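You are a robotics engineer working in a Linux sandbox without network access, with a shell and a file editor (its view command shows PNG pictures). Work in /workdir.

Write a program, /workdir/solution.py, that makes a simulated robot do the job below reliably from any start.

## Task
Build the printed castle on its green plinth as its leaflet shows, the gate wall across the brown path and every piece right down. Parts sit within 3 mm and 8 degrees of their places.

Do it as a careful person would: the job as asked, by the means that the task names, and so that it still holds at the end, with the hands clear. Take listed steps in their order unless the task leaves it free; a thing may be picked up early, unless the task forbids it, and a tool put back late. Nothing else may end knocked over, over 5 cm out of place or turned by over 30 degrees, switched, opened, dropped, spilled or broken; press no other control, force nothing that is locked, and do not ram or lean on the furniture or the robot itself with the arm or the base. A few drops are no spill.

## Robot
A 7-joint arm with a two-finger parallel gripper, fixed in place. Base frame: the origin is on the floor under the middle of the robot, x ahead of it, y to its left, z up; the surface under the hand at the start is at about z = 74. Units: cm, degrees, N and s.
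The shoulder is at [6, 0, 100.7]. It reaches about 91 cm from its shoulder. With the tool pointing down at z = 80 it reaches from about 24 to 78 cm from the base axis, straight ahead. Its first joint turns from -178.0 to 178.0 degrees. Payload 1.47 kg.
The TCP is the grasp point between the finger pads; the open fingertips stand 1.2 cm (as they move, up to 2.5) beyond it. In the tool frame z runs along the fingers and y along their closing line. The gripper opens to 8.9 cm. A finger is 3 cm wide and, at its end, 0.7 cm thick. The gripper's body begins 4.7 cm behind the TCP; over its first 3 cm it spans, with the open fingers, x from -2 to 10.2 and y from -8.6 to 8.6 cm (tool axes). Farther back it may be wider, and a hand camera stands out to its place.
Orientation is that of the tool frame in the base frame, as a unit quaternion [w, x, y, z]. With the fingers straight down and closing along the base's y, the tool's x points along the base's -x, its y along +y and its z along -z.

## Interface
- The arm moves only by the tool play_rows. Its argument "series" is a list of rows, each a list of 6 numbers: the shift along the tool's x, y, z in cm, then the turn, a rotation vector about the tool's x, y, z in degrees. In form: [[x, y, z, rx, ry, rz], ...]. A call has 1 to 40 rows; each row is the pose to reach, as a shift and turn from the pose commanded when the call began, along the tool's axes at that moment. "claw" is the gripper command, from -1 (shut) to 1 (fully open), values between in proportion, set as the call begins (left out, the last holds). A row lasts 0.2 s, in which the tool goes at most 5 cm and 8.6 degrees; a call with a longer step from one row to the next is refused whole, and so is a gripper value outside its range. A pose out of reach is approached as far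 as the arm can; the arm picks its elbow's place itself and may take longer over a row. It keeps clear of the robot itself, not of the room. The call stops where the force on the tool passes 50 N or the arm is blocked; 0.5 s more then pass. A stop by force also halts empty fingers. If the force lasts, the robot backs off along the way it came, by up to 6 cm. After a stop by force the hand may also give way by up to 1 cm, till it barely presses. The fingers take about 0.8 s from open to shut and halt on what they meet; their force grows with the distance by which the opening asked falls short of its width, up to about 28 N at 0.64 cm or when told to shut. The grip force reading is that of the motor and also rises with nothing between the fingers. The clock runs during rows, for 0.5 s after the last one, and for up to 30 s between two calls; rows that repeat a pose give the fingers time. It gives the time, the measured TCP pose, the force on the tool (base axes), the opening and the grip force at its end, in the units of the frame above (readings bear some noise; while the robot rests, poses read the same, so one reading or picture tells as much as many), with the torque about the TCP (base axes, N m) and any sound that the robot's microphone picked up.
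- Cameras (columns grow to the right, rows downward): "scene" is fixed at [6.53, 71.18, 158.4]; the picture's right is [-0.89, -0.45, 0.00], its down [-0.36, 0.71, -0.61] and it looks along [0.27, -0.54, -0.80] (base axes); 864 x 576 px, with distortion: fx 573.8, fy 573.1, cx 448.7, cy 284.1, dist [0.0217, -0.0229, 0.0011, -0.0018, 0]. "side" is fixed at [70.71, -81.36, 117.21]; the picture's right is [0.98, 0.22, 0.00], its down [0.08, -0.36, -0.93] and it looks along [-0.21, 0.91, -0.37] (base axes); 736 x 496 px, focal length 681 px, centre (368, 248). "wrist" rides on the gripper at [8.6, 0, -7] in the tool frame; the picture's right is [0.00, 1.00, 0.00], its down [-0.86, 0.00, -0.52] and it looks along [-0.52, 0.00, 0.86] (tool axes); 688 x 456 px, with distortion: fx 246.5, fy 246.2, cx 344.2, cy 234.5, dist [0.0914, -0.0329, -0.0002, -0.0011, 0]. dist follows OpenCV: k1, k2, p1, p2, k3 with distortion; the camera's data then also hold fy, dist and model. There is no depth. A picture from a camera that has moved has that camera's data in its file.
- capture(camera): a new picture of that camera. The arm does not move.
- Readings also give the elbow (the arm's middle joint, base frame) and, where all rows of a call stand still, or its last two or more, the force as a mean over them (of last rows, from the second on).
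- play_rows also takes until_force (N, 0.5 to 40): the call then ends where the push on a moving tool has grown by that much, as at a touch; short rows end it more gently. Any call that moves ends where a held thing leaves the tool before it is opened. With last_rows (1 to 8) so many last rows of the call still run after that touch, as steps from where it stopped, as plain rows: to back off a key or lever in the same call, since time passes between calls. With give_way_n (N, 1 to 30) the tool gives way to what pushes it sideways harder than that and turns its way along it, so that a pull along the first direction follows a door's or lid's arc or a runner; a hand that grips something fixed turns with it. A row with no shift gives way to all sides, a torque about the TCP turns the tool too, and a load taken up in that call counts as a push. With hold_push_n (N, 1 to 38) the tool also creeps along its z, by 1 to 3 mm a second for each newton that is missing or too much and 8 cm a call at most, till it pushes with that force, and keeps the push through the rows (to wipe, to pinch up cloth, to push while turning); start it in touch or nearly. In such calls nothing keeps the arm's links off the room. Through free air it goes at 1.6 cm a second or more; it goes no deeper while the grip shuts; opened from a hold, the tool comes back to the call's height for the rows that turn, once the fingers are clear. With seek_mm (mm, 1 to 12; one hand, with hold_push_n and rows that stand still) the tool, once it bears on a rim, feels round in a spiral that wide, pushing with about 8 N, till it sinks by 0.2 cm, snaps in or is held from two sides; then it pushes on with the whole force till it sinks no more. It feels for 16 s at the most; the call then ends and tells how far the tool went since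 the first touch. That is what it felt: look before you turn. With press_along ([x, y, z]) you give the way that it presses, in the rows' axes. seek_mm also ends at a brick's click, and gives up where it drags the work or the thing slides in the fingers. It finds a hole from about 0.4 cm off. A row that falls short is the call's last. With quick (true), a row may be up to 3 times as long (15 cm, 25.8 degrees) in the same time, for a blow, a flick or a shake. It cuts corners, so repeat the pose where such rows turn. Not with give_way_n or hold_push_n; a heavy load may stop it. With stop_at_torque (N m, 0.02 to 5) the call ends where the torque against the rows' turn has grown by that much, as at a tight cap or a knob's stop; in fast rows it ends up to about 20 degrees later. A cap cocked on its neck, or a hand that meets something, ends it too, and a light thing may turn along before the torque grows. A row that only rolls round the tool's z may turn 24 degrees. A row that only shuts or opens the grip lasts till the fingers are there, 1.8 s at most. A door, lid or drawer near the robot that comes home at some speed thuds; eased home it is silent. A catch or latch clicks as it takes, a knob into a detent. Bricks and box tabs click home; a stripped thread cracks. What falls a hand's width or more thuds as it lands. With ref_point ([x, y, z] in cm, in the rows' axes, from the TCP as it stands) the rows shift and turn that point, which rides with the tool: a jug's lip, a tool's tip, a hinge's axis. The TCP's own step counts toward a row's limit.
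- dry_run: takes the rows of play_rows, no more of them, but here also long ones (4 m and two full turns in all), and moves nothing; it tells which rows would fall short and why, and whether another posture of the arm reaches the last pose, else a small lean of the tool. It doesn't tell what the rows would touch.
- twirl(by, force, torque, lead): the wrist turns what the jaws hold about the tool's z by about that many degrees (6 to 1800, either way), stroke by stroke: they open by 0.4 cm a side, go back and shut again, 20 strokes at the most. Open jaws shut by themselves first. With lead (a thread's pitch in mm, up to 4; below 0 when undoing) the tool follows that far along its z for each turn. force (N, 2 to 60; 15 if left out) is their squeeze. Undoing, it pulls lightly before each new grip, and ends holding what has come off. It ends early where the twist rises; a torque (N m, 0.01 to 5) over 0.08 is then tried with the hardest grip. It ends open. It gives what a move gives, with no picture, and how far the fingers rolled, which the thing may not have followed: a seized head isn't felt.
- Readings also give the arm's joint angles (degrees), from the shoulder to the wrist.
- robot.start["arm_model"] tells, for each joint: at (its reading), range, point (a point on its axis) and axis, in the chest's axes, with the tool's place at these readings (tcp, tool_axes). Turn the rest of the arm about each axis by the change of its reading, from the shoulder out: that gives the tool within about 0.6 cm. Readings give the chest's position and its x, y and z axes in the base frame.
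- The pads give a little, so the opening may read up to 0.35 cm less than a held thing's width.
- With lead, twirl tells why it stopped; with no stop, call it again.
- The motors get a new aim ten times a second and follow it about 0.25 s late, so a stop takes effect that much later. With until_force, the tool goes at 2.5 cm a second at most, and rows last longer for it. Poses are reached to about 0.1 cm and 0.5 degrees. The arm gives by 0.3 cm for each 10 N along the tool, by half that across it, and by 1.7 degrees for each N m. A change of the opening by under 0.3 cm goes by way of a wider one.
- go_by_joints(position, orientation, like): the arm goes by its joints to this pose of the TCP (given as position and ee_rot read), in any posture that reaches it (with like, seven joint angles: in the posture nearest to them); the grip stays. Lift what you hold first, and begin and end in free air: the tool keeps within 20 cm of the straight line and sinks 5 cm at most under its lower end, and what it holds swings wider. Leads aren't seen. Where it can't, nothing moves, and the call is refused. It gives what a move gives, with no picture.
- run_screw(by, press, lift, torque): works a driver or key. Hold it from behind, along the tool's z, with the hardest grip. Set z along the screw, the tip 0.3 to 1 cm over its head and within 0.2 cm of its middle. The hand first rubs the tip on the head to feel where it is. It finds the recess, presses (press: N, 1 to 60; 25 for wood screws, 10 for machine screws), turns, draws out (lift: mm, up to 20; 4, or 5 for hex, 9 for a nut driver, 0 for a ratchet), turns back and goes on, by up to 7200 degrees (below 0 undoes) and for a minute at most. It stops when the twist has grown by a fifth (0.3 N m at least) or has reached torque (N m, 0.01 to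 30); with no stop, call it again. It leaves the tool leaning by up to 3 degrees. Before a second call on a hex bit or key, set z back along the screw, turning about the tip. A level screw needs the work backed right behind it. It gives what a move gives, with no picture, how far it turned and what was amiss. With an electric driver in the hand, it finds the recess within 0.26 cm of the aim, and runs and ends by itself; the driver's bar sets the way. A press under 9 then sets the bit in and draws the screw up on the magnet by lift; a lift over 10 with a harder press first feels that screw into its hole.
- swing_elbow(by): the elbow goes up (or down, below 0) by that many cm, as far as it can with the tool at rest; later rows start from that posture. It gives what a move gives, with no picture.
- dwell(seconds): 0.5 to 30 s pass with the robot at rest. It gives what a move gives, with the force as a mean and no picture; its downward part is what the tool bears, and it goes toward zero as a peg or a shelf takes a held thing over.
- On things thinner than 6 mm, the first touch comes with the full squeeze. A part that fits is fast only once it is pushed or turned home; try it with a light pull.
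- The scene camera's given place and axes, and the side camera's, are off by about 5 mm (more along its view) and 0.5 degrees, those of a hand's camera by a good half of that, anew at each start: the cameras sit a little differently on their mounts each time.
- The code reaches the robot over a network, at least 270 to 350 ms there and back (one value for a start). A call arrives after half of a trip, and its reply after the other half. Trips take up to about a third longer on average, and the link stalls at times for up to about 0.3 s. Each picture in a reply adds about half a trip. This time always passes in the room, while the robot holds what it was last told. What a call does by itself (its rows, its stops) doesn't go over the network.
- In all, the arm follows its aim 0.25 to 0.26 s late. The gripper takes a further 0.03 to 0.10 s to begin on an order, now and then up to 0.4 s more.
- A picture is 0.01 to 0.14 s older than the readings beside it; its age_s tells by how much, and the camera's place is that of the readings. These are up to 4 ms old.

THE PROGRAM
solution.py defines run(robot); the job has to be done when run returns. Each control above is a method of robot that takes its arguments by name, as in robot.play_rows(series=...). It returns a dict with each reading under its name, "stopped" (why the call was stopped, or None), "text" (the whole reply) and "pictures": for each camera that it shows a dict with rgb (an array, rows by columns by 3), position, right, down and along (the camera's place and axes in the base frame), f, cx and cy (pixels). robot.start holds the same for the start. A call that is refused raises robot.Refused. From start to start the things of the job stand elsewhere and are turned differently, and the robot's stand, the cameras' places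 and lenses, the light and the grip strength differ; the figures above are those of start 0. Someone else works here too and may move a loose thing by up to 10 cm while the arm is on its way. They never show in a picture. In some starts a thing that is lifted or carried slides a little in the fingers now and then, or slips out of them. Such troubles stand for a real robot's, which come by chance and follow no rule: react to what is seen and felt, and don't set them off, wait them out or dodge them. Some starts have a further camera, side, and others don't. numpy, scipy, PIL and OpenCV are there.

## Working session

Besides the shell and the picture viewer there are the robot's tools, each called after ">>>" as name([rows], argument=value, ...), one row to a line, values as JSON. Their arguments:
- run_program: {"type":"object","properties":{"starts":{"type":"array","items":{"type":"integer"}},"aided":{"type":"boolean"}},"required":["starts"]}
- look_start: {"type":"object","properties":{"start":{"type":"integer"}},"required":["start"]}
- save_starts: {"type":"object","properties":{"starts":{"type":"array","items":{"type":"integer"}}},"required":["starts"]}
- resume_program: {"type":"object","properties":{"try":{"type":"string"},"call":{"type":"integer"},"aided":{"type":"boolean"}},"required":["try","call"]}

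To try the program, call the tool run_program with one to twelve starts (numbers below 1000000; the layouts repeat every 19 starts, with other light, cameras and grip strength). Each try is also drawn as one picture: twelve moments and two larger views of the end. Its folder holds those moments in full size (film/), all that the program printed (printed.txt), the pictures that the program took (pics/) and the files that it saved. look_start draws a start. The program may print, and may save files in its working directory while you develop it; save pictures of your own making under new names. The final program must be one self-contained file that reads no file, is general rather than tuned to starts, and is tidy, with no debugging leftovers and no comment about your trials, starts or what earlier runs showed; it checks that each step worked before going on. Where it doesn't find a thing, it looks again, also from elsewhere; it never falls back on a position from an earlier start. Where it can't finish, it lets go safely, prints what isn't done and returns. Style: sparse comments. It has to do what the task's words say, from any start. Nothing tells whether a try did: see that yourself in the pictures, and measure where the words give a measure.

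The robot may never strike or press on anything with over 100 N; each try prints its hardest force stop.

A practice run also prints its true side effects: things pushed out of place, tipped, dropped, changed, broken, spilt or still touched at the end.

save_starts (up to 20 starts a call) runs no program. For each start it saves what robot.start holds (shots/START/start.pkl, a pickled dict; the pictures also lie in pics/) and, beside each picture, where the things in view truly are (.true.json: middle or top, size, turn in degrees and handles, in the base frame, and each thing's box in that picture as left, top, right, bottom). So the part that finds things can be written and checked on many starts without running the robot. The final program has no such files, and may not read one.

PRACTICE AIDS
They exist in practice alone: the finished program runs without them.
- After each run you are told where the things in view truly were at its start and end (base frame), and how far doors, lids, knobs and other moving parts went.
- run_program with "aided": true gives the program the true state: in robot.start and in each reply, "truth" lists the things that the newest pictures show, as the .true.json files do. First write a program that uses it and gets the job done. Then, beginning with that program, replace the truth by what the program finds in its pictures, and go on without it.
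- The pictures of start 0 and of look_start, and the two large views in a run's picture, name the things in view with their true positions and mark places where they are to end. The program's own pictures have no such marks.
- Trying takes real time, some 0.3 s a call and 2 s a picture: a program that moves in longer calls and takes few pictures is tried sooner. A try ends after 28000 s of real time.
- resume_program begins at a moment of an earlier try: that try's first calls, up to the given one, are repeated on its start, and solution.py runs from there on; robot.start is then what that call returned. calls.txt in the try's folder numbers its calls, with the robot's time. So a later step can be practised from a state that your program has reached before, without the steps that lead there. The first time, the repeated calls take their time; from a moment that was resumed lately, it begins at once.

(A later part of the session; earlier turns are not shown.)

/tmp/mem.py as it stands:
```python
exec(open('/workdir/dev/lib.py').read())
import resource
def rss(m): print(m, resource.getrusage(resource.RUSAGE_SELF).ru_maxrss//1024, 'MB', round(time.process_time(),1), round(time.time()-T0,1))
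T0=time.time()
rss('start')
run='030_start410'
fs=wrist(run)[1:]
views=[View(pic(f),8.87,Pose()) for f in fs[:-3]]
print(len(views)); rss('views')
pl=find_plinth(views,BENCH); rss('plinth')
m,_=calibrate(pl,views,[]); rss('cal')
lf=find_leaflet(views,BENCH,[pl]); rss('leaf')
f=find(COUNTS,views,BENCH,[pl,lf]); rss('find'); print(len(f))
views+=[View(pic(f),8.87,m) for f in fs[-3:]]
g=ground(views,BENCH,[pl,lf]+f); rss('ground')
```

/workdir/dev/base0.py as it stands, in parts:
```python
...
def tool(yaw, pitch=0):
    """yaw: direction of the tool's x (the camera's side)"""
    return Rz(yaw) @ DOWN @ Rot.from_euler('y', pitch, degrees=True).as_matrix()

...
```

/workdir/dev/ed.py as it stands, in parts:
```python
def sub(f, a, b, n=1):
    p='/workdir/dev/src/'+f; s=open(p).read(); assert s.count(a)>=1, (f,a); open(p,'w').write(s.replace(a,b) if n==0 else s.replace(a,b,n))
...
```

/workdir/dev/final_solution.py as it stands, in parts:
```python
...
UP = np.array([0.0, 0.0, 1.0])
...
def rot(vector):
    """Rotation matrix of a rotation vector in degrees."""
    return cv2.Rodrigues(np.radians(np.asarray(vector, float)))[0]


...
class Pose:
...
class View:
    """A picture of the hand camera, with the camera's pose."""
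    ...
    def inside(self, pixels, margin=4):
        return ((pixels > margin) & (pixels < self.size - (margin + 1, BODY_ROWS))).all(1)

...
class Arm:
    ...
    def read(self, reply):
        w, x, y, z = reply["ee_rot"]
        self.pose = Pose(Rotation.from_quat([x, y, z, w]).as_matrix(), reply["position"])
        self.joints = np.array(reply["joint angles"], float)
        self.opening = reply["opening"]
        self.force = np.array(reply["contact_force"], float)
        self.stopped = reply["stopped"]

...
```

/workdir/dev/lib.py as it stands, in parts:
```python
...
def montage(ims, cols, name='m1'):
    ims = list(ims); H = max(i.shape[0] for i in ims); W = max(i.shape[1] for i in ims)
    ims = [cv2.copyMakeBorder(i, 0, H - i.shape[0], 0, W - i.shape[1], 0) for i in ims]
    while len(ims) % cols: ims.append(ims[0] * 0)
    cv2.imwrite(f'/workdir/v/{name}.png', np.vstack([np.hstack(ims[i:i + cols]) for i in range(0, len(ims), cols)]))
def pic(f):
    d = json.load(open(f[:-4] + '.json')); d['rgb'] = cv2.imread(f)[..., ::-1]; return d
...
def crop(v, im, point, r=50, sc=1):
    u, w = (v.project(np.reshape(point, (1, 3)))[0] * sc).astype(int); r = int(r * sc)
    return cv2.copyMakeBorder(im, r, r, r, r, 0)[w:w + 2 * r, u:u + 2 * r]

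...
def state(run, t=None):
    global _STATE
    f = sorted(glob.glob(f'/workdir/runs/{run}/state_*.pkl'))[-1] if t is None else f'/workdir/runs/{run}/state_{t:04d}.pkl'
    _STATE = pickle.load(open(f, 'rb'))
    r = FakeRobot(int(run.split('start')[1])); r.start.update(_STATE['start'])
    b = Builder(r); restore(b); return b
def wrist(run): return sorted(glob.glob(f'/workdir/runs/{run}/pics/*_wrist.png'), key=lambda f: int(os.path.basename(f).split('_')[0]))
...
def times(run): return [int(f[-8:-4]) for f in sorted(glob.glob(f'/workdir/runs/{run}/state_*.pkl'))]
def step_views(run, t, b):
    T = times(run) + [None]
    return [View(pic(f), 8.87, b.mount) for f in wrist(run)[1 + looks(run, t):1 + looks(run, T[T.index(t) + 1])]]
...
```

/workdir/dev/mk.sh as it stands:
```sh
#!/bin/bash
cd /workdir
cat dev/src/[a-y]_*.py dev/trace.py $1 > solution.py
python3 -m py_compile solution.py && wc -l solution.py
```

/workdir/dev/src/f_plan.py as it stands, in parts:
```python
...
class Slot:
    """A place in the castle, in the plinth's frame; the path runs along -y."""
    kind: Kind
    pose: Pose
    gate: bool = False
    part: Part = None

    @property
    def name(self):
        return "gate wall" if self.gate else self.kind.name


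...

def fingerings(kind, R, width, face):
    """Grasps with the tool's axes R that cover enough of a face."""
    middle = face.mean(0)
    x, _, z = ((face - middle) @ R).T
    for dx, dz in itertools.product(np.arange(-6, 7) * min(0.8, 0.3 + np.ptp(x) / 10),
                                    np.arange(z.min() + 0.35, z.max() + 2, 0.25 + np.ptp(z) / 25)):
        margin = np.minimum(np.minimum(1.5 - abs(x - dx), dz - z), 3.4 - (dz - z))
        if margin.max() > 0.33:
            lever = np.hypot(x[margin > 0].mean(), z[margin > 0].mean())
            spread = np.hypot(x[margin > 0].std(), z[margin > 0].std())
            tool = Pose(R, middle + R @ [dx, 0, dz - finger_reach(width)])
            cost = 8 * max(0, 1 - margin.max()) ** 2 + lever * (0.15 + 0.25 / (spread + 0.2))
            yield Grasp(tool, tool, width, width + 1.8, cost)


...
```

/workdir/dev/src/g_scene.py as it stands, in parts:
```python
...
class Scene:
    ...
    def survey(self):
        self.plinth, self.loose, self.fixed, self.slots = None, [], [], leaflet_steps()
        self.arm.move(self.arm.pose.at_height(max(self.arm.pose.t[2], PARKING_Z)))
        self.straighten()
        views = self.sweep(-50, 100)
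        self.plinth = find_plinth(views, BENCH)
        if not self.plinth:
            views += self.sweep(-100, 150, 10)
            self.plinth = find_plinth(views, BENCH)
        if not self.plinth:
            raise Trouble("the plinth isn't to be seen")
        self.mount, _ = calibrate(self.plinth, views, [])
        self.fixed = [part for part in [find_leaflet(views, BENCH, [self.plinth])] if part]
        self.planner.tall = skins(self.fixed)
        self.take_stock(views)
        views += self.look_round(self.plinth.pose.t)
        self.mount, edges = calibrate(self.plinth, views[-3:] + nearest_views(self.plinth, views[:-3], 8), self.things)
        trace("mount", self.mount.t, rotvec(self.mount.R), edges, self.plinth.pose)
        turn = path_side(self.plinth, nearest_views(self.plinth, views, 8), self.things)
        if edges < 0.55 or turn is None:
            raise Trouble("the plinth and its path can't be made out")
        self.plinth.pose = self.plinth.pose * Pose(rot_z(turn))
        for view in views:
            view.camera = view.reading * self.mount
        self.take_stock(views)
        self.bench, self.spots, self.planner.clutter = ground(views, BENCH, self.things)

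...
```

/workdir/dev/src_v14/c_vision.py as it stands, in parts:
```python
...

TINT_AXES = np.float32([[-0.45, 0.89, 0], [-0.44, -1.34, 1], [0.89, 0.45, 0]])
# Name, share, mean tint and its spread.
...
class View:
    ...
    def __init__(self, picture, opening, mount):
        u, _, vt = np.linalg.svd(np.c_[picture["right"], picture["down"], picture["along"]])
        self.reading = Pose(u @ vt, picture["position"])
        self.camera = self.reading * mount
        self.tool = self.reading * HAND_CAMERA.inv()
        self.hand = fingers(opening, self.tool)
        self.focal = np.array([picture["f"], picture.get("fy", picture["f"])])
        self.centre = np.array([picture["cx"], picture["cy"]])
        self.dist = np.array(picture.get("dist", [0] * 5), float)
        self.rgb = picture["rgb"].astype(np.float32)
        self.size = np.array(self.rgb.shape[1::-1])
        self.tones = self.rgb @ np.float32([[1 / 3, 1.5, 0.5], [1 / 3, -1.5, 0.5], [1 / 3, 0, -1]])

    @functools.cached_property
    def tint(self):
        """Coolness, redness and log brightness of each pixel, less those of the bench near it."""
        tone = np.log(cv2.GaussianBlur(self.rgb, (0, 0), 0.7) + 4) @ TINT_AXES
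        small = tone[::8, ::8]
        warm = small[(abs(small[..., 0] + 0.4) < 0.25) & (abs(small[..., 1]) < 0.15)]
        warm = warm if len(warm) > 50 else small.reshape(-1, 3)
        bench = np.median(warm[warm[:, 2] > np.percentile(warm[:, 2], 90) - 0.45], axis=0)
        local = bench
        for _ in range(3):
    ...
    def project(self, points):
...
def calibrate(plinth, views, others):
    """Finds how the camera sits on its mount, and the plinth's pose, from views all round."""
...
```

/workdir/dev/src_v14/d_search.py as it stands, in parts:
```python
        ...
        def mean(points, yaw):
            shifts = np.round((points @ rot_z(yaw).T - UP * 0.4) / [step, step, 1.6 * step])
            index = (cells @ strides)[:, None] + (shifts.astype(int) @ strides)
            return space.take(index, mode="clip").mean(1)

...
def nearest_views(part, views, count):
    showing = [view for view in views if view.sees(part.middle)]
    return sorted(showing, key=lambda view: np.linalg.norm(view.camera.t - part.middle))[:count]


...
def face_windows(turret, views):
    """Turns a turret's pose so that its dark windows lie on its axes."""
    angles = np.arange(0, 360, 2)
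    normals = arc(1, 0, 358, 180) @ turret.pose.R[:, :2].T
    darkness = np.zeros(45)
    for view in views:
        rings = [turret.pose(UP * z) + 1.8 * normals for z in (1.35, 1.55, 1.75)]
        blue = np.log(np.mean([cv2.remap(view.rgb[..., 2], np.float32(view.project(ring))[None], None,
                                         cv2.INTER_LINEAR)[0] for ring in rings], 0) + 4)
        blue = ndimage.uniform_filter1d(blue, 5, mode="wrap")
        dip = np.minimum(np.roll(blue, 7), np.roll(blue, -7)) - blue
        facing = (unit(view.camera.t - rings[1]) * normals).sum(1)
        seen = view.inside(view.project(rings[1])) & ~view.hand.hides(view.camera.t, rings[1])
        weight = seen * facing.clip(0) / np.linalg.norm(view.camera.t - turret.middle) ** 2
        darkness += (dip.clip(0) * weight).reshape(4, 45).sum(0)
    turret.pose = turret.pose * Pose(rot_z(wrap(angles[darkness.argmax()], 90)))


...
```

```bash
cd /workdir && cp -r dev/src dev/src_v15 && cat dev/ed.py && cat > /tmp/e1.py <<'E'
exec(open('/workdir/dev/ed.py').read())
sub('c_vision.py','''        self.rgb = picture["rgb"].astype(np.float32)
        self.size = np.array(self.rgb.shape[1::-1])
        self.tones = self.rgb @ np.float32([[1 / 3, 1.5, 0.5], [1 / 3, -1.5, 0.5], [1 / 3, 0, -1]])

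    @functools.cached_property
    def tint(self):
        """Coolness, redness and log brightness of each pixel, less those of the bench near it."""
        tone = np.log(cv2.GaussianBlur(self.rgb, (0, 0), 0.7) + 4) @ TINT_AXES
''','''        self.rgb = np.array(picture["rgb"], np.uint8)
        self.size = np.array(self.rgb.shape[1::-1])

    @property
    @functools.lru_cache(6)
    def tones(self):
        return cv2.transform(np.float32(self.rgb), TONE_AXES)

    @property
    def tint(self):
        """Coolness, redness and log brightness of each pixel, less those of the bench near it."""
        tone = np.log(cv2.GaussianBlur(np.float32(self.rgb), (0, 0), 0.7) + 4) @ TINT_AXES
''')
sub('c_vision.py','''    @functools.cached_property
    def grain(self):''','''    @property
    @functools.lru_cache(4)
    def grain(self):''')
sub('c_vision.py','''TINT_AXES =''','''TONE_AXES = np.float32([[1 / 3, 1 / 3, 1 / 3], [1.5, -1.5, 0], [0.5, 0.5, -1]])
TINT_AXES =''')
sub('d_search.py','''        blue = np.log(np.mean([cv2.remap(view.rgb[..., 2], np.float32(view.project(ring))[None], None,
                                         cv2.INTER_LINEAR)[0] for ring in rings], 0) + 4)
''','''        pixels = np.float32([view.project(ring) for ring in rings])
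        blue = np.log(cv2.remap(np.float32(view.rgb[..., 2]), pixels, None, cv2.INTER_LINEAR).mean(0) + 4)
''')
sub('f_plan.py','def fingerings(kind, R, width, face):','def fingerings(R, width, face):')
sub('f_plan.py','fingerings(kind, R, width, face):\n                tool','fingerings(R, width, face):\n                tool')
sub('g_scene.py','''        self.mount, edges = calibrate(self.plinth, views[-3:] + nearest_views(self.plinth, views[:-3], 8), self.things)
''','''        close = views[-3:] + nearest_views(self.plinth, views[:-3], 8)
        self.mount, edges = calibrate(self.plinth, close, self.things)
''')
E
python3 /tmp/e1.py && grep -n "\.rgb\|\.tint" dev/src/*.py && python3 /tmp/mem.py
```

```text
def sub(f, a, b, n=1):
    p='/workdir/dev/src/'+f; s=open(p).read(); assert s.count(a)>=1, (f,a); open(p,'w').write(s.replace(a,b) if n==0 else s.replace(a,b,n))
def between(f, a, b, new):
    p='/workdir/dev/src/'+f; s=open(p).read(); i=s.index(a); j=s.index(b,i) if b else len(s); open(p,'w').write(s[:i]+new+s[j:])
dev/src/c_vision.py:39:        self.rgb = np.array(picture["rgb"], np.uint8)
dev/src/c_vision.py:40:        self.size = np.array(self.rgb.shape[1::-1])
dev/src/c_vision.py:45:        return cv2.transform(np.float32(self.rgb), TONE_AXES)
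dev/src/c_vision.py:50:        tone = np.log(cv2.GaussianBlur(np.float32(self.rgb), (0, 0), 0.7) + 4) @ TINT_AXES
dev/src/c_vision.py:65:        tint = np.moveaxis(self.tint, 2, 0).copy()
dev/src/d_search.py:191:            result.append(view.tint[v, u].mean(0))
dev/src/d_search.py:222:        blue = np.log(cv2.remap(np.float32(view.rgb[..., 2]), pixels, None, cv2.INTER_LINEAR).mean(0) + 4)
dev/src/d_search.py:251:        wood, bright = view.share(["wood", "timber"])[v, u], view.tint[v, u, 2] > -0.6
start 83 MB 0.4 0.0
16
views 100 MB 0.6 0.2
plinth 194 MB 1.6 1.0
cal 195 MB 2.1 1.6
leaf 214 MB 3.7 3.2
find 224 MB 16.7 14.6
20
ground 231 MB 17.0 14.9
```

```bash
cd /workdir && sed -n '/dump 0986/,$p' runs/030_start400/trace.txt | cut -c1-210 | grep -v " look " | head -120
```

```text
2180 dump 0986
2180 STEP flag 8.35 <56.52 -39.97 74.00 yaw 131.0 tilt 0.0> [180.00 0.00] 3.70
2182 play 3 [55.63, 0.99, 95.87] [-0.05, 0.02, 0.09] {} t=989.3 F=[-0.3, 1.3, 0.1] op=6.44 g=0 q=[-4, 5, 6, 112, 0, 63, 2] stop=None 
2186 play 16 [56.52, -39.97, 86.5] [-0.02, -0.06, -0.14] {'claw': -0.16572717023675299} t=994.3 F=[-1.0, 1.2, 0.3] op=3.73 g=0 q=[-30, 40, -12, 77, 9, 63, 6] stop=None ['mean force: [-0.07, -0.3, -0.3]']
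2188 play 2 [56.52, -39.97, 83.9] [-0.13, 0.01, -0.01] {} t=995.8 F=[-0.7, -0.7, 0.8] op=3.73 g=0 q=[-30, 42, -12, 78, 9, 61, 6] stop=None 
2190 confirm flag 0.85 [-0.1, -0.0, -0.0] -0.18
2193 play 3 [56.42, -39.97, 76.8] [-0.32, 0.05, 0.04] {'until_force': 5} t=1000.8 F=[-0.4, 0.4, -0.1] op=3.73 g=0 q=[-30, 47, -11, 82, 10, 52, 5] stop=None 
2195 confirm flag 0.81 [-0.05, 0.06, -0.0] 4.59
2195 miss [-0.12, 0.1, -0.02]
2198 play 3 [56.22, -39.9, 76.81] [-0.09, -0.01, 0.06] {'claw': -1.0} t=1003.6 F=[0.1, 0.1, 0.1] op=1.48 g=27 q=[-30, 47, -11, 82, 10, 52, 5] stop=None ['mean force: [0.01, 0.09, 0.15]']
2200 gripped 0.76 [-0.01, 0.06, 0.0] [0.07, -0.1, -3.01]
2212 play 39 [55.6, 0.89, 96.17] [0.07, 0.08, 0.26] {} t=1013.2 F=[0.6, -0.6, 0.1] op=1.48 g=28 q=[-15, 5, 16, 111, -2, 63, -90] stop=None ['mean force: [0.0, 0.21, 0.09]']
2215 held flag [0.43 0.48 0.48] [0.03, -1.24, -1.14] [2.42, -0.07, -0.75] SLID
2215 castle <55.70 1.03 74.00 yaw -90.1 tilt 0.0> 0.73 0.90 119
2215 error [1.19, 0.19, 2.45] [0.24, 2.37, -0.98]
2218 play 1 [55.6, 2.33, 95.16] [-0.12, -0.09, 0.09] {'give_way_n': 1} t=1015.8 F=[0.0, -0.7, -0.1] op=1.48 g=28 q=[-13, 6, 17, 113, -4, 62, -88] stop=None 
2220 held flag [0.69 0.66 0.52] [-0.0, -0.0, -0.0] [-0.0, -0.0, 0.02] 
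2220 castle <55.69 1.04 74.00 yaw -90.1 tilt 0.0> 0.72 0.91 242
2220 error [-0.01, -0.04, 1.29] [0.03, 0.18, 0.34]
2225 play 1 [55.59, 2.34, 93.69] [-0.06, -0.05, 0.73] {'give_way_n': 1, 'until_force': 4} t=1018.7 F=[0.2, -0.4, 0.5] op=1.48 g=28 q=[-13, 6, 17, 113, -5, 61, -88] stop=stopped in row 1: the force on the tool c
2225 push 4 [-0.06, -0.05, 0.51] [0.2, -0.4, 0.5]
2232 play 1 [55.59, 2.34, 93.57] [0.01, -0.01, 0.89] {'give_way_n': 1, 'until_force': 8} t=1020.1 F=[0.1, 0.3, 0.9] op=1.48 g=28 q=[-13, 6, 17, 113, -5, 60, -87] stop=stopped in row 1: the force on the tool cha
2232 push 8 [0.01, -0.01, 0.55] [0.1, 0.3, 0.9]
2239 play 1 [55.59, 2.34, 93.45] [0.18, -0.04, 1.01] {'give_way_n': 1, 'until_force': 12} t=1021.7 F=[0.1, 0.2, 0.5] op=1.48 g=28 q=[-13, 7, 17, 113, -5, 60, -87] stop=stopped in row 1: the force on the tool ch
2239 push 12 [0.18, -0.04, 0.55] [0.1, 0.2, 0.5]
2239 NOTE stuck flag [0 0]
2243 play 2 [55.77, 2.3, 95.16] [-0.02, 0.01, -0.03] {'give_way_n': 1} t=1023.0 F=[0.4, -0.2, 0.7] op=1.48 g=27 q=[-13, 6, 17, 113, -5, 61, -87] stop=None 
2244 play 1 [55.59, 2.34, 95.16] [0.1, 0.02, -0.05] {'give_way_n': 1} t=1024.2 F=[-0.1, -0.1, 0.2] op=1.48 g=28 q=[-13, 6, 17, 112, -5, 62, -87] stop=None 
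2247 held flag [0.64 0.61 0.46] [0.0, -0.0, -0.01] [-0.0, 0.0, -0.01] 
2247 castle <55.68 1.02 74.00 yaw -90.1 tilt 0.0> 0.74 0.92 243
2247 error [-0.04, 0.22, 1.17] [0.18, -0.03, 0.25]
2250 play 1 [55.58, 2.33, 95.17] [-0.13, -0.03, 0.03] {'give_way_n': 1} t=1026.8 F=[-1.3, -0.2, -0.3] op=1.48 g=28 q=[-13, 6, 17, 113, -5, 62, -87] stop=None 
2252 held flag [0.63 0.61 0.52] [0.0, -0.0, -0.03] [-0.0, 0.0, -0.02] 
2253 castle <55.67 1.03 74.00 yaw -90.1 tilt 0.0> 0.74 0.92 244
2253 error [-0.0, -0.03, 1.23] [0.15, -0.02, -0.26]
2257 play 1 [55.57, 2.33, 93.73] [-0.02, -0.02, 0.7] {'give_way_n': 1, 'until_force': 4} t=1029.7 F=[0.2, -0.5, 0.1] op=1.48 g=28 q=[-13, 6, 17, 114, -5, 60, -87] stop=stopped in row 1: the force on the tool ch
2257 push 4 [-0.02, -0.02, 0.48] [0.2, -0.5, 0.1]
2263 play 1 [55.57, 2.33, 93.61] [0.06, -0.02, 0.83] {'give_way_n': 1, 'until_force': 8} t=1031.2 F=[0.1, -0.1, -0.6] op=1.48 g=28 q=[-12, 6, 17, 114, -5, 60, -86] stop=stopped in row 1: the force on the tool c
2263 push 8 [0.06, -0.02, 0.49] [0.1, -0.1, -0.6]
2270 play 1 [55.57, 2.33, 93.49] [0.17, -0.01, 0.96] {'give_way_n': 1, 'until_force': 12} t=1032.7 F=[-0.8, 0.0, 0.6] op=1.48 g=28 q=[-12, 7, 17, 113, -5, 60, -87] stop=stopped in row 1: the force on the tool c
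2270 push 12 [0.17, -0.01, 0.5] [-0.8, 0.0, 0.6]
2270 NOTE stuck flag [0 0]
2274 play 2 [55.74, 2.32, 95.2] [-0.02, 0.0, -0.04] {'give_way_n': 1} t=1034.1 F=[0.7, 0.3, 0.1] op=1.48 g=28 q=[-12, 6, 17, 113, -5, 61, -87] stop=None 
2276 play 1 [55.57, 2.33, 95.2] [0.06, 0.03, -0.07] {'give_way_n': 1} t=1035.3 F=[0.1, 0.2, -0.4] op=1.48 g=28 q=[-12, 6, 17, 112, -5, 62, -87] stop=None 
2278 held flag [0.65 0.62 0.50] [0.0, -0.0, 0.03] [-0.0, 0.0, -0.01] 
2279 castle <55.68 1.02 74.00 yaw -90.1 tilt 0.0> 0.73 0.93 243
2279 error [-0.04, 0.17, 1.21] [0.11, -0.11, 0.08]
2281 play 1 [55.58, 2.32, 95.18] [-0.13, -0.06, 0.04] {'give_way_n': 1} t=1037.7 F=[-0.1, 0.8, 0.1] op=1.48 g=28 q=[-13, 6, 17, 113, -5, 62, -87] stop=None 
2283 held flag [0.65 0.63 0.52] [0.0, -0.0, -0.0] [-0.0, 0.0, -0.01] 
2284 castle <55.69 1.03 74.00 yaw -90.1 tilt 0.0> 0.74 0.92 241
2284 error [0.09, -0.04, 1.27] [0.11, -0.1, 0.06]
2286 play 1 [55.59, 2.34, 95.18] [-0.06, 0.0, 0.06] {'give_way_n': 1} t=1040.2 F=[0.6, -0.7, -0.1] op=1.48 g=28 q=[-13, 6, 17, 112, -4, 62, -87] stop=None 
2288 held flag [0.65 0.66 0.50] [0.0, 0.0, -0.7] [0.0, -0.0, -0.0] SLID
2289 castle <55.68 1.02 74.00 yaw -90.1 tilt 0.0> 0.73 0.91 244
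2289 error [-0.01, -0.01, 0.55] [-0.3, 0.15, 0.06]
2291 play 1 [55.59, 2.13, 95.17] [-0.03, 0.04, 0.06] {'give_way_n': 1} t=1042.7 F=[0.5, -0.2, 0.0] op=1.48 g=28 q=[-13, 6, 17, 112, -4, 62, -88] stop=None 
2295 play 1 [55.58, 2.13, 94.4] [0.03, -0.01, -0.04] {'give_way_n': 1, 'until_force': 4} t=1045.0 F=[1.0, -0.2, 0.0] op=1.48 g=28 q=[-13, 7, 17, 113, -5, 60, -87] stop=None 
2304 play 7 [55.58, 2.13, 93.42] [-0.05, -0.03, 0.18] {'give_way_n': 1, 'until_force': 4} t=1047.5 F=[-0.1, -0.6, 1.0] op=1.48 g=28 q=[-13, 7, 17, 114, -5, 59, -87] stop=stopped in row 7: the force on the tool 
2304 push 4 [-0.05, -0.03, -1.02] [-0.1, -0.6, 1.0]
2304 seated flag [0.24, -0.04, -1.02] [0.6, -0.1, 1.0]
2308 play 3 [55.53, 2.1, 93.6] [0.0, -0.02, 0.0] {'claw': -0.39571589627959414} t=1049.3 F=[-0.6, 0.2, -0.1] op=2.66 g=0 q=[-13, 7, 17, 114, -5, 59, -87] stop=None ['mean force: [0.12, -0.22, 0.03]']
2309 play 3 [55.53, 2.08, 98.45] [0.03, -0.05, 0.07] {} t=1050.8 F=[0.4, -0.5, -1.3] op=2.66 g=0 q=[-13, 4, 16, 109, -4, 67, -88] stop=None 
2312 stays flag 0.76 95 [0.01, 0.1, 0.03] [0.26, 0.28, 1.77]
2312 dump 1050
2313 play 3 [55.67, 2.06, 99.97] [-0.2, 0.05, -0.08] {} t=1053.2 F=[0.3, 0.9, 0.1] op=2.66 g=0 q=[-12, 4, 16, 107, -4, 69, -88] stop=None 
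2314 play 5 [54.12, 5.06, 99.9] [0.01, -0.08, 0.04] {'claw': 1.0} t=1055.2 F=[-0.1, -0.4, 0.1] op=8.91 g=0 q=[-12, 2, 18, 110, 0, 68, -105] stop=None ['mean force: [-0.3, 0.12, 0.26]']
2316 play 2 [54.12, 5.06, 98.61] [-0.04, -0.04, -0.07] {} t=1056.6 F=[-0.2, 0.5, 0.1] op=8.91 g=0 q=[-12, 2, 18, 112, -1, 67, -104] stop=None 
2319 play 3 [54.16, 5.08, 99.92] [-0.05, 0.04, 0.0] {} t=1058.9 F=[0.6, -0.4, 0.0] op=8.91 g=0 q=[-12, 2, 18, 110, -1, 69, -104] stop=None 
2322 play 18 [52.23, 0.95, 100.31] [0.04, 0.01, 0.02] {'claw': 1.0} t=1063.8 F=[0.3, 0.6, -0.1] op=8.91 g=0 q=[-22, -23, 23, 143, 19, 28, -14] stop=None ['mean force: [0.06, 0.03, -0.28]']
2323 play 2 [52.23, 0.95, 99.19] [-0.07, -0.06, 0.07] {} t=1065.2 F=[-0.6, 0.0, -0.6] op=8.91 g=0 q=[-24, -22, 26, 144, 20, 27, -14] stop=None 
2327 play 3 [52.22, 0.87, 100.34] [-0.04, 0.11, -0.03] {} t=1067.5 F=[0.4, 0.1, -1.0] op=8.91 g=0 q=[-24, -23, 25, 143, 19, 29, -14] stop=None 
2328 play 7 [60.01, 1.11, 99.9] [0.03, 0.09, 0.11] {'claw': 1.0} t=1069.8 F=[-0.1, 0.0, 0.3] op=8.91 g=0 q=[-27, 14, 32, 96, -8, 72, 6] stop=None ['mean force: [-0.08, -0.07, 0.19]']
2329 play 2 [60.01, 1.11, 98.61] [-0.06, -0.13, 0.07] {} t=1071.2 F=[0.5, 0.3, -0.3] op=8.91 g=0 q=[-27, 15, 32, 97, -8, 70, 6] stop=None 
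2330 swing t=1072.5 F=[-0.5, -0.5, 0.6] op=8.91 g=0 q=[-27, 15, 32, 97, -8, 70, 6] stop=None ['out of reach, approached as far as the arm can: row 1']
2334 play 3 [60.07, 0.97, 99.93] [-0.09, -0.01, -0.01] {} t=1074.8 F=[0.2, 0.0, 0.2] op=8.91 g=0 q=[-27, 15, 32, 96, -8, 72, 5] stop=None 
2337 play 18 [54.29, -3.07, 99.9] [0.06, -0.01, -0.09] {'claw': 1.0} t=1079.4 F=[0.3, 0.3, 0.3] op=8.91 g=0 q=[-24, 2, 20, 110, -1, 69, 106] stop=None ['mean force: [-0.35, -0.06, 0.05]']
2338 play 2 [54.29, -3.07, 98.61] [-0.04, -0.01, -0.09] {} t=1080.8 F=[-0.5, -0.2, 0.0] op=8.91 g=0 q=[-24, 2, 20, 112, -1, 66, 106] stop=None 
2340 castle <55.64 1.03 74.00 yaw -90.1 tilt 0.0> 0.75 0.90 623
2340 stays flag 0.58 407 [0.0, 0.07, 0.02] [0.39, 0.57, -0.76]
2340 stays turret 0.93 139 [0.05, 0.02, 0.06] [0.22, -0.0, 0.17]
2340 stays turret 0.90 136 [0.05, 0.02, -0.01] [0.18, -0.35, -0.06]
2340 stays turret 0.91 214 [0.05, -0.01, -0.03] [-0.13, -0.03, 0.37]
2341 stays turret 0.91 208 [0.03, 0.03, 0.0] [-0.28, -0.24, 0.85]
2341 stays wall 0.82 604 [0.02, -0.01, -0.03] [-0.37, -0.67, -0.28]
2341 stays wall 0.77 665 [0.04, -0.01, -0.02] [-0.17, -0.13, -0.12]
2341 stays wall 0.78 674 [0.01, -0.03, -0.05] [-0.12, -0.38, 0.13]
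2341 stays wall 0.80 781 [-0.02, -0.04, -0.04] [-0.16, -0.09, 0.31]
2343 play 3 [54.3, -3.07, 99.92] [-0.01, -0.03, -0.0] {} t=1084.1 F=[-0.9, 0.0, 0.0] op=8.91 g=0 q=[-24, 2, 20, 110, -1, 69, 106] stop=None 
2345 play 17 [47.94, -2.67, 108.0] [0.05, -0.14, 0.12] {} t=1088.5 F=[-0.1, 0.0, 0.1] op=8.91 g=0 q=[-23, -12, 17, 110, 4, 81, -4] stop=None ['mean force: [-0.07, 0.3, -0.33]']
```

```bash
cd /workdir && cat /tmp/v1.py; cat > /tmp/v2.py <<'E'
exec(open('/workdir/dev/lib.py').read())
run='030_start400'
b=state(run,986)
V=step_views(run,986,b)
print(len(V))
ims=[]
for v in V[1:]:
    p=v.tool.t+UP*0
    ims.append(crop(v,cv2.resize(v.rgb[...,::-1],None,fx=3,fy=3,interpolation=cv2.INTER_CUBIC),v.tool([1.0,0,1.0]),70,3))
montage(ims[:4]+ims[-3:],4)
E
python3 /tmp/v2.py
```

```text
exec(open('/workdir/dev/lib.py').read())
run=sys.argv[1]; t=int(sys.argv[2]); a,c=int(sys.argv[3]),int(sys.argv[4]); cols=int(sys.argv[5]) if len(sys.argv)>5 else 2
n=looks(run,t); fs=wrist(run)[1+n+a:1+n+c]; print(fs)
montage([cv2.imread(f) for f in fs],cols)
11
```

View /workdir/v/m1.png

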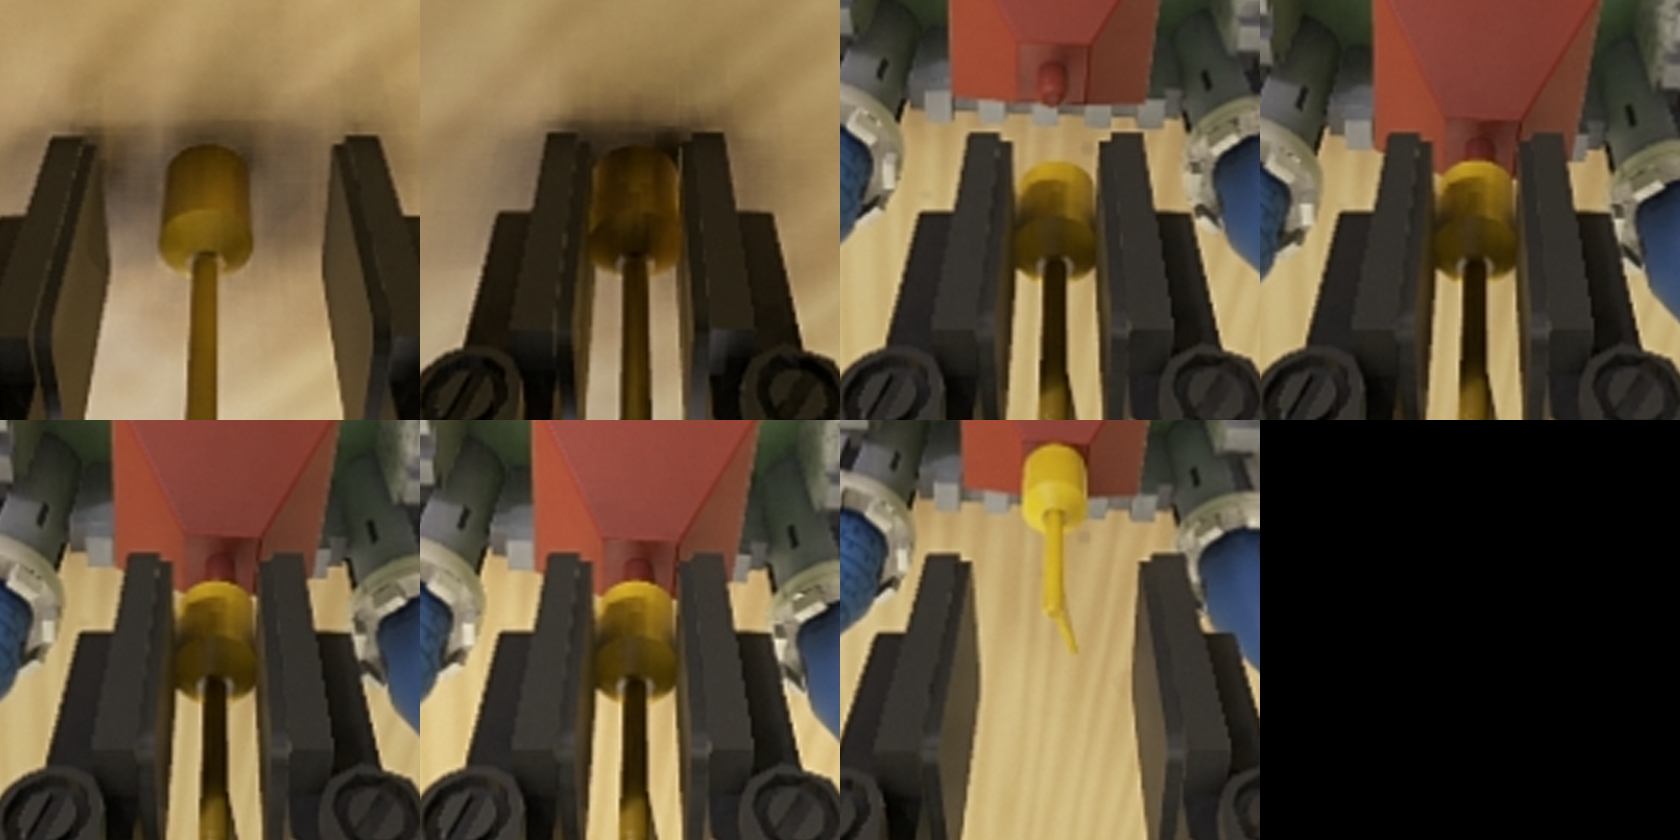

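```bash
cd /workdir && grep -c "NOTE stuck" runs/0[1-3]*/trace.txt | grep -v ":0"; for f in $(grep -l "NOTE stuck" runs/0[1-3]*/trace.txt); do echo == $f; grep -E "NOTE stuck| push | seated|SLID|TROUBLE" $f | grep -B2 -A4 "NOTE stuck" | cut -c1-130 | head -24; done 2>/dev/null | head -150
```

```text
runs/013_start103/trace.txt:1
runs/013_start104/trace.txt:9
runs/013_start13/trace.txt:1
runs/014_start190/trace.txt:1
runs/014_start205/trace.txt:1
runs/030_start400/trace.txt:2
== runs/013_start103/trace.txt
2243 push 8 [0.03, -0.0, 0.73] [-0.2, -0.8, 0.2]
2249 push 12 [0.23, 0.18, 0.75] [-0.1, 0.7, 1.5]
2249 NOTE stuck turret [0 0]
2281 push 4 [-0.17, -0.09, 0.05] [-0.5, -0.6, -0.1]
2355 push 4 [-0.02, -0.06, 0.0] [-1.0, -0.2, 1.1]
2438 push 4 [-0.02, 0.05, 0.04] [-0.2, 0.0, 0.2]
2509 push 4 [-0.12, -0.17, 0.05] [0.1, -0.1, -0.4]
== runs/013_start104/trace.txt
1488 push 8 [0.07, -0.03, 0.49] [-0.1, -0.1, 1.0]
1493 push 12 [0.07, -0.03, 0.49] [-0.4, -0.5, 0.2]
1493 NOTE stuck wall [0 0]
1507 held wall 0.84 [0.01, 0.01, 0.41] [-0.17, -0.11, -0.03] SLID
1520 push 4 [0.01, 0.0, 0.07] [0.0, -0.7, 0.6]
1567 TROUBLE slip wall <57.36 0.85 84.37 yaw 68.9 tilt 0.3>
1864 push 4 [0.03, -0.03, 0.04] [0.4, -0.2, 0.4]
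--
2768 push 8 [0.03, -0.06, 0.41] [-1.4, 0.3, 0.5]
2777 push 12 [0.04, -0.09, 0.41] [-0.9, -0.5, -0.2]
2777 NOTE stuck roof [0 0]
2803 push 4 [-0.03, -0.01, 0.45] [-0.7, -1.3, 1.4]
2813 push 8 [-0.03, -0.01, 0.44] [-0.1, -0.5, 0.2]
2823 push 12 [0.02, -0.06, 0.4] [0.2, -1.0, 0.6]
2823 NOTE stuck roof [0 0]
2851 push 4 [-0.05, 0.01, 0.49] [0.3, -0.6, 1.0]
2859 push 8 [-0.03, 0.03, 0.49] [0.5, -0.1, 0.3]
2868 push 12 [-0.0, 0.02, 0.44] [-0.4, 0.6, 1.0]
2868 NOTE stuck roof [0.20 0]
2888 push 4 [0.08, -0.05, 1.0] [-0.1, -1.3, -0.1]
2896 push 8 [0.1, -0.04, 1.01] [-1.0, -0.1, 0.3]
2906 push 12 [-0.02, -0.12, 0.36] [-0.3, -2.4, 2.1]
2906 NOTE stuck roof [-0.10 0.17]
2937 push 4 [0.08, -0.06, 0.48] [0.8, 0.3, -0.2]
== runs/013_start13/trace.txt
2876 push 8 [0.13, 0.01, 0.68] [-0.2, -1.6, 0.0]
2886 push 12 [0.21, 0.09, 0.52] [0.1, 0.0, 0.5]
2886 NOTE stuck flag [0 0]
2902 held flag 0.80 [-0.71, -0.05, 1.3] [0.21, 6.37, 0.22] SLID
2916 push 4 [0.06, 0.06, -0.03] [0.1, 0.4, 0.4]
2964 TROUBLE the flag can't be gripped
2970 TROUBLE the flag can't be gripped
== runs/014_start190/trace.txt
1294 push 8 [0.09, 0.03, 0.68] [-1.1, 0.8, 0.8]
1297 push 12 [0.11, -0.01, 0.58] [0.3, -0.5, -0.5]
1297 NOTE stuck gate wall [0 0]
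1304 held wall [0.33 0.42 0.60] [0.15, -0.16, 0.09] [-4.35, -4.06, 0.07] SLID
1316 push 4 [0.05, -0.05, 0.12] [-0.7, -1.0, 0.6]
1329 TROUBLE the keep wasn't where it had been
1435 push 4 [0.02, 0.01, 0.12] [-0.1, -0.1, -2.2]
== runs/014_start205/trace.txt
1974 push 8 [-0.14, -0.06, 0.54] [-1.3, -1.0, 0.2]
1979 push 12 [-0.03, -0.08, 0.62] [-2.3, -1.4, 1.1]
1979 NOTE stuck storey [0 0]
1994 push 4 [-0.02, 0.08, 0.75] [0.7, -1.2, -0.4]
1999 push 8 [-0.12, -0.04, 0.04] [-0.3, -0.4, 0.6]
2053 push 4 [-0.12, 0.04, 0.09] [-0.2, -0.1, 0.0]
2099 push 4 [0.12, 0.05, 0.01] [-0.3, 0.1, 0.3]
== runs/030_start400/trace.txt
2232 push 8 [0.01, -0.01, 0.55] [0.1, 0.3, 0.9]
2239 push 12 [0.18, -0.04, 0.55] [0.1, 0.2, 0.5]
2239 NOTE stuck flag [0 0]
2257 push 4 [-0.02, -0.02, 0.48] [0.2, -0.5, 0.1]
2263 push 8 [0.06, -0.02, 0.49] [0.1, -0.1, -0.6]
2270 push 12 [0.17, -0.01, 0.5] [-0.8, 0.0, 0.6]
2270 NOTE stuck flag [0 0]
2288 held flag [0.65 0.66 0.50] [0.0, 0.0, -0.7] [0.0, -0.0, -0.0] SLID
2304 push 4 [-0.05, -0.03, -1.02] [-0.1, -0.6, 1.0]
2304 seated flag [0.24, -0.04, -1.02] [0.6, -0.1, 1.0]
```

```bash
cd /workdir && cat > /tmp/v3.py <<'E'
exec(open('/workdir/dev/lib.py').read())
ims=[];seen=set()
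for d in sorted(glob.glob('/workdir/runs/0[1-3]*_start*'),reverse=True):
    run=os.path.basename(d); s=int(run.split('start')[1])
    if s%19 in seen: continue
    try:
        T=times(run); b=state(run,T[1]); lf=b.fixed[0]
    except Exception as e: continue
    fs=wrist(run)[1:25]
    P=lf.pose*Pose(rot([60,0,0]),[0,0,0.6])
    g=np.stack(np.meshgrid(np.linspace(-21,21,420),np.linspace(30,0,300),[0]),-1).reshape(-1,3)
    best=None
    for f in fs:
        v=View(pic(f),8.87,b.mount)
        px=v.project(P(g[::997]))
        sc=v.inside(px).mean()**3*cv2.contourArea(cv2.convexHull(np.float32(px.clip(0,700))))
        if best is None or sc>best[0]: best=sc,v
    v=best[1]
    im=cv2.remap(v.rgb[...,::-1].copy(),np.float32(v.project(P(g)).reshape(300,420,2)),None,cv2.INTER_CUBIC)
    cv2.putText(im,str(s%19),(5,20),0,0.7,(0,0,255),2); ims.append(im); seen.add(s%19)
print(sorted(seen))
montage(ims,4)
E
python3 /tmp/v3.py
```

```text
[0, 1, 2, 3, 4, 5, 6, 7, 8, 9, 10, 11, 12, 13, 14, 15, 16, 17, 18]
```

View /workdir/v/m1.png

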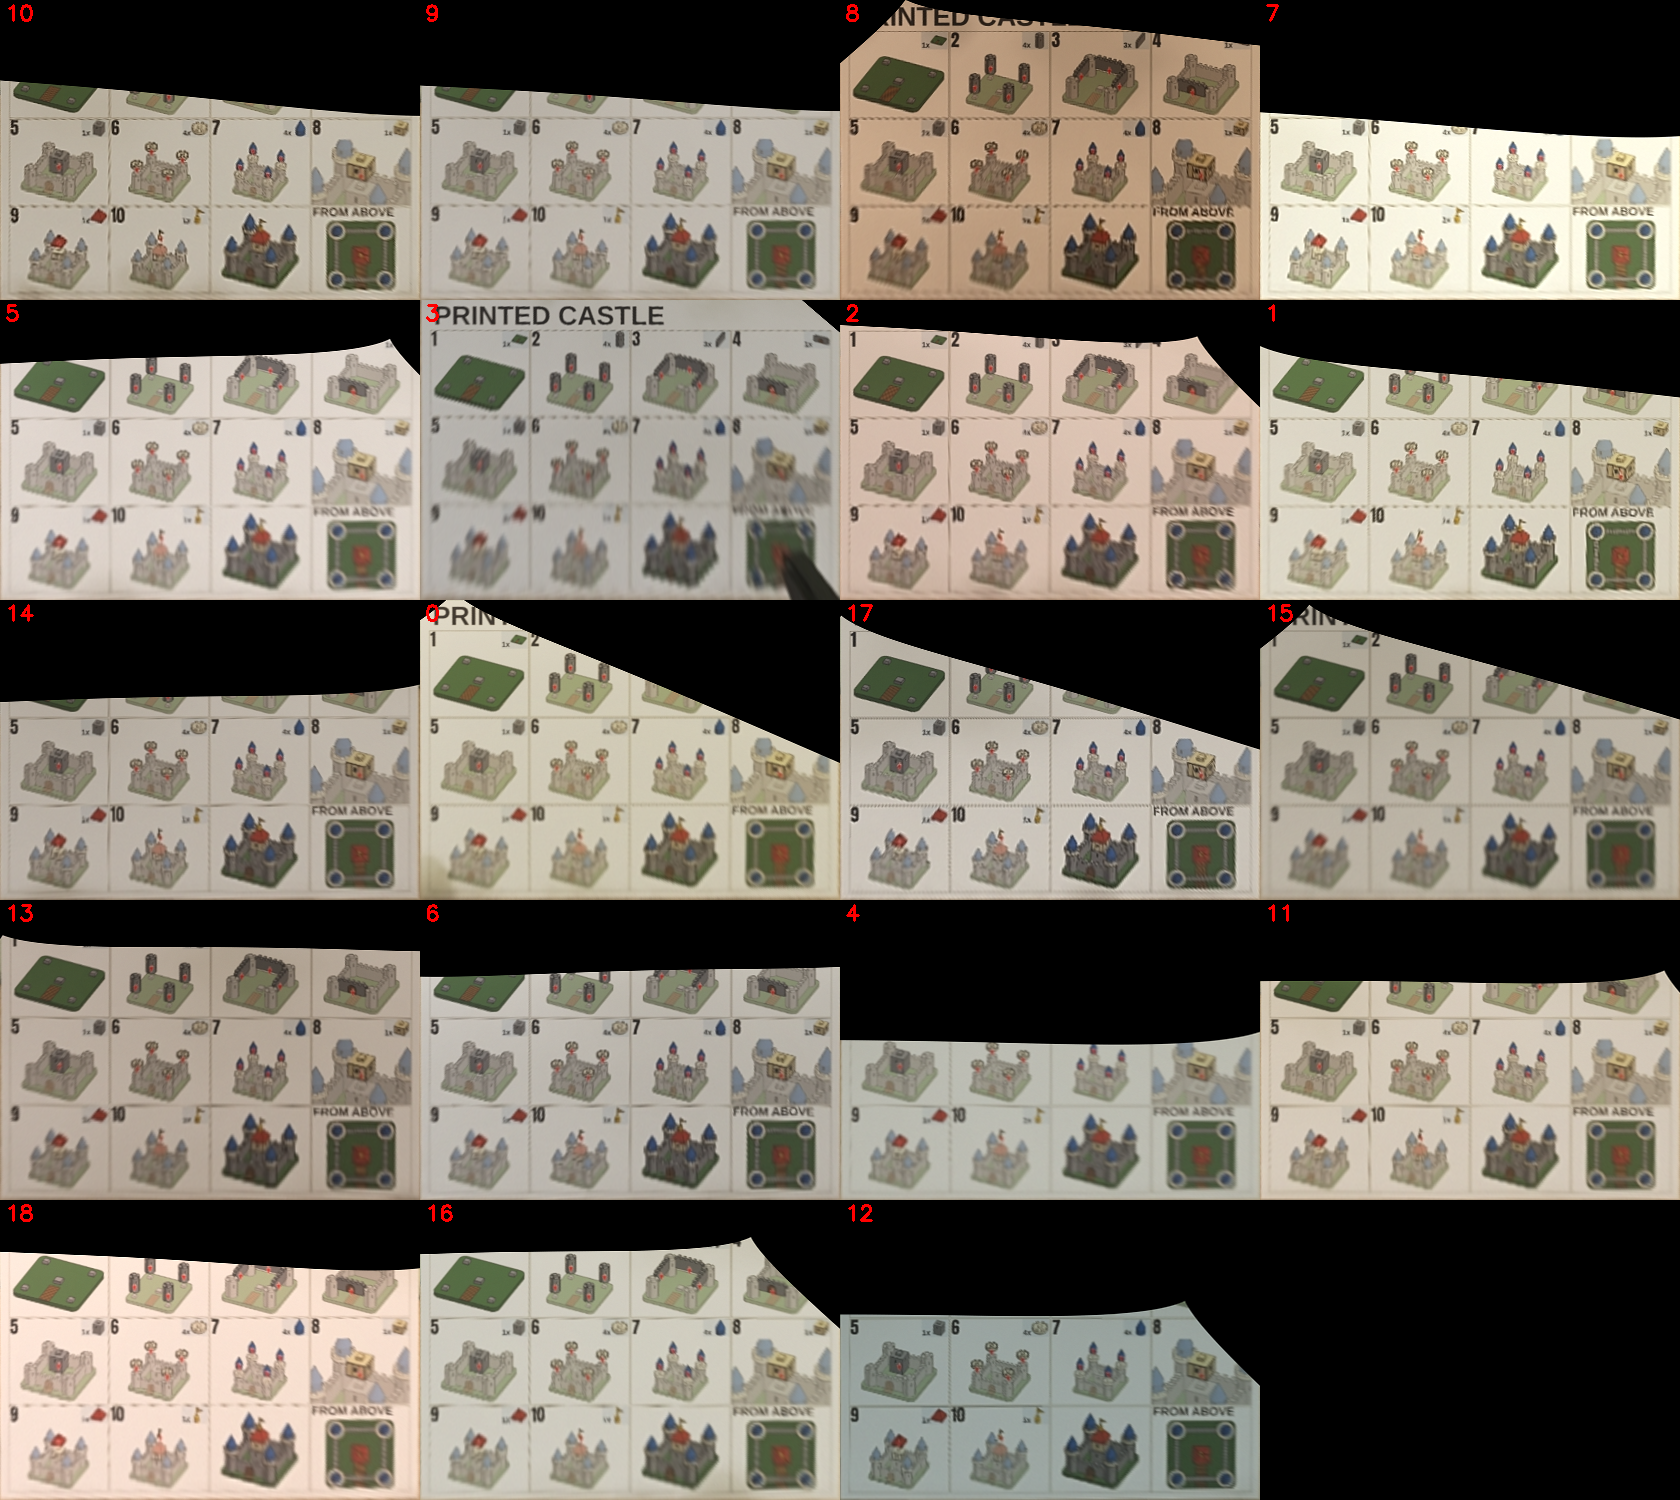

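```bash
cd /workdir && dev/mk.sh && python3 dev/final.py && (nohup bash -c 'for i in $(seq 1 720); do echo "$(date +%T) $(free -m | sed -n 2p) n=$(pgrep -c python)"; sleep 10; done' > /tmp/memlog.txt 2>&1 &)
```

```text
2142 solution.py
unused function run
2064 lines; long: []
```

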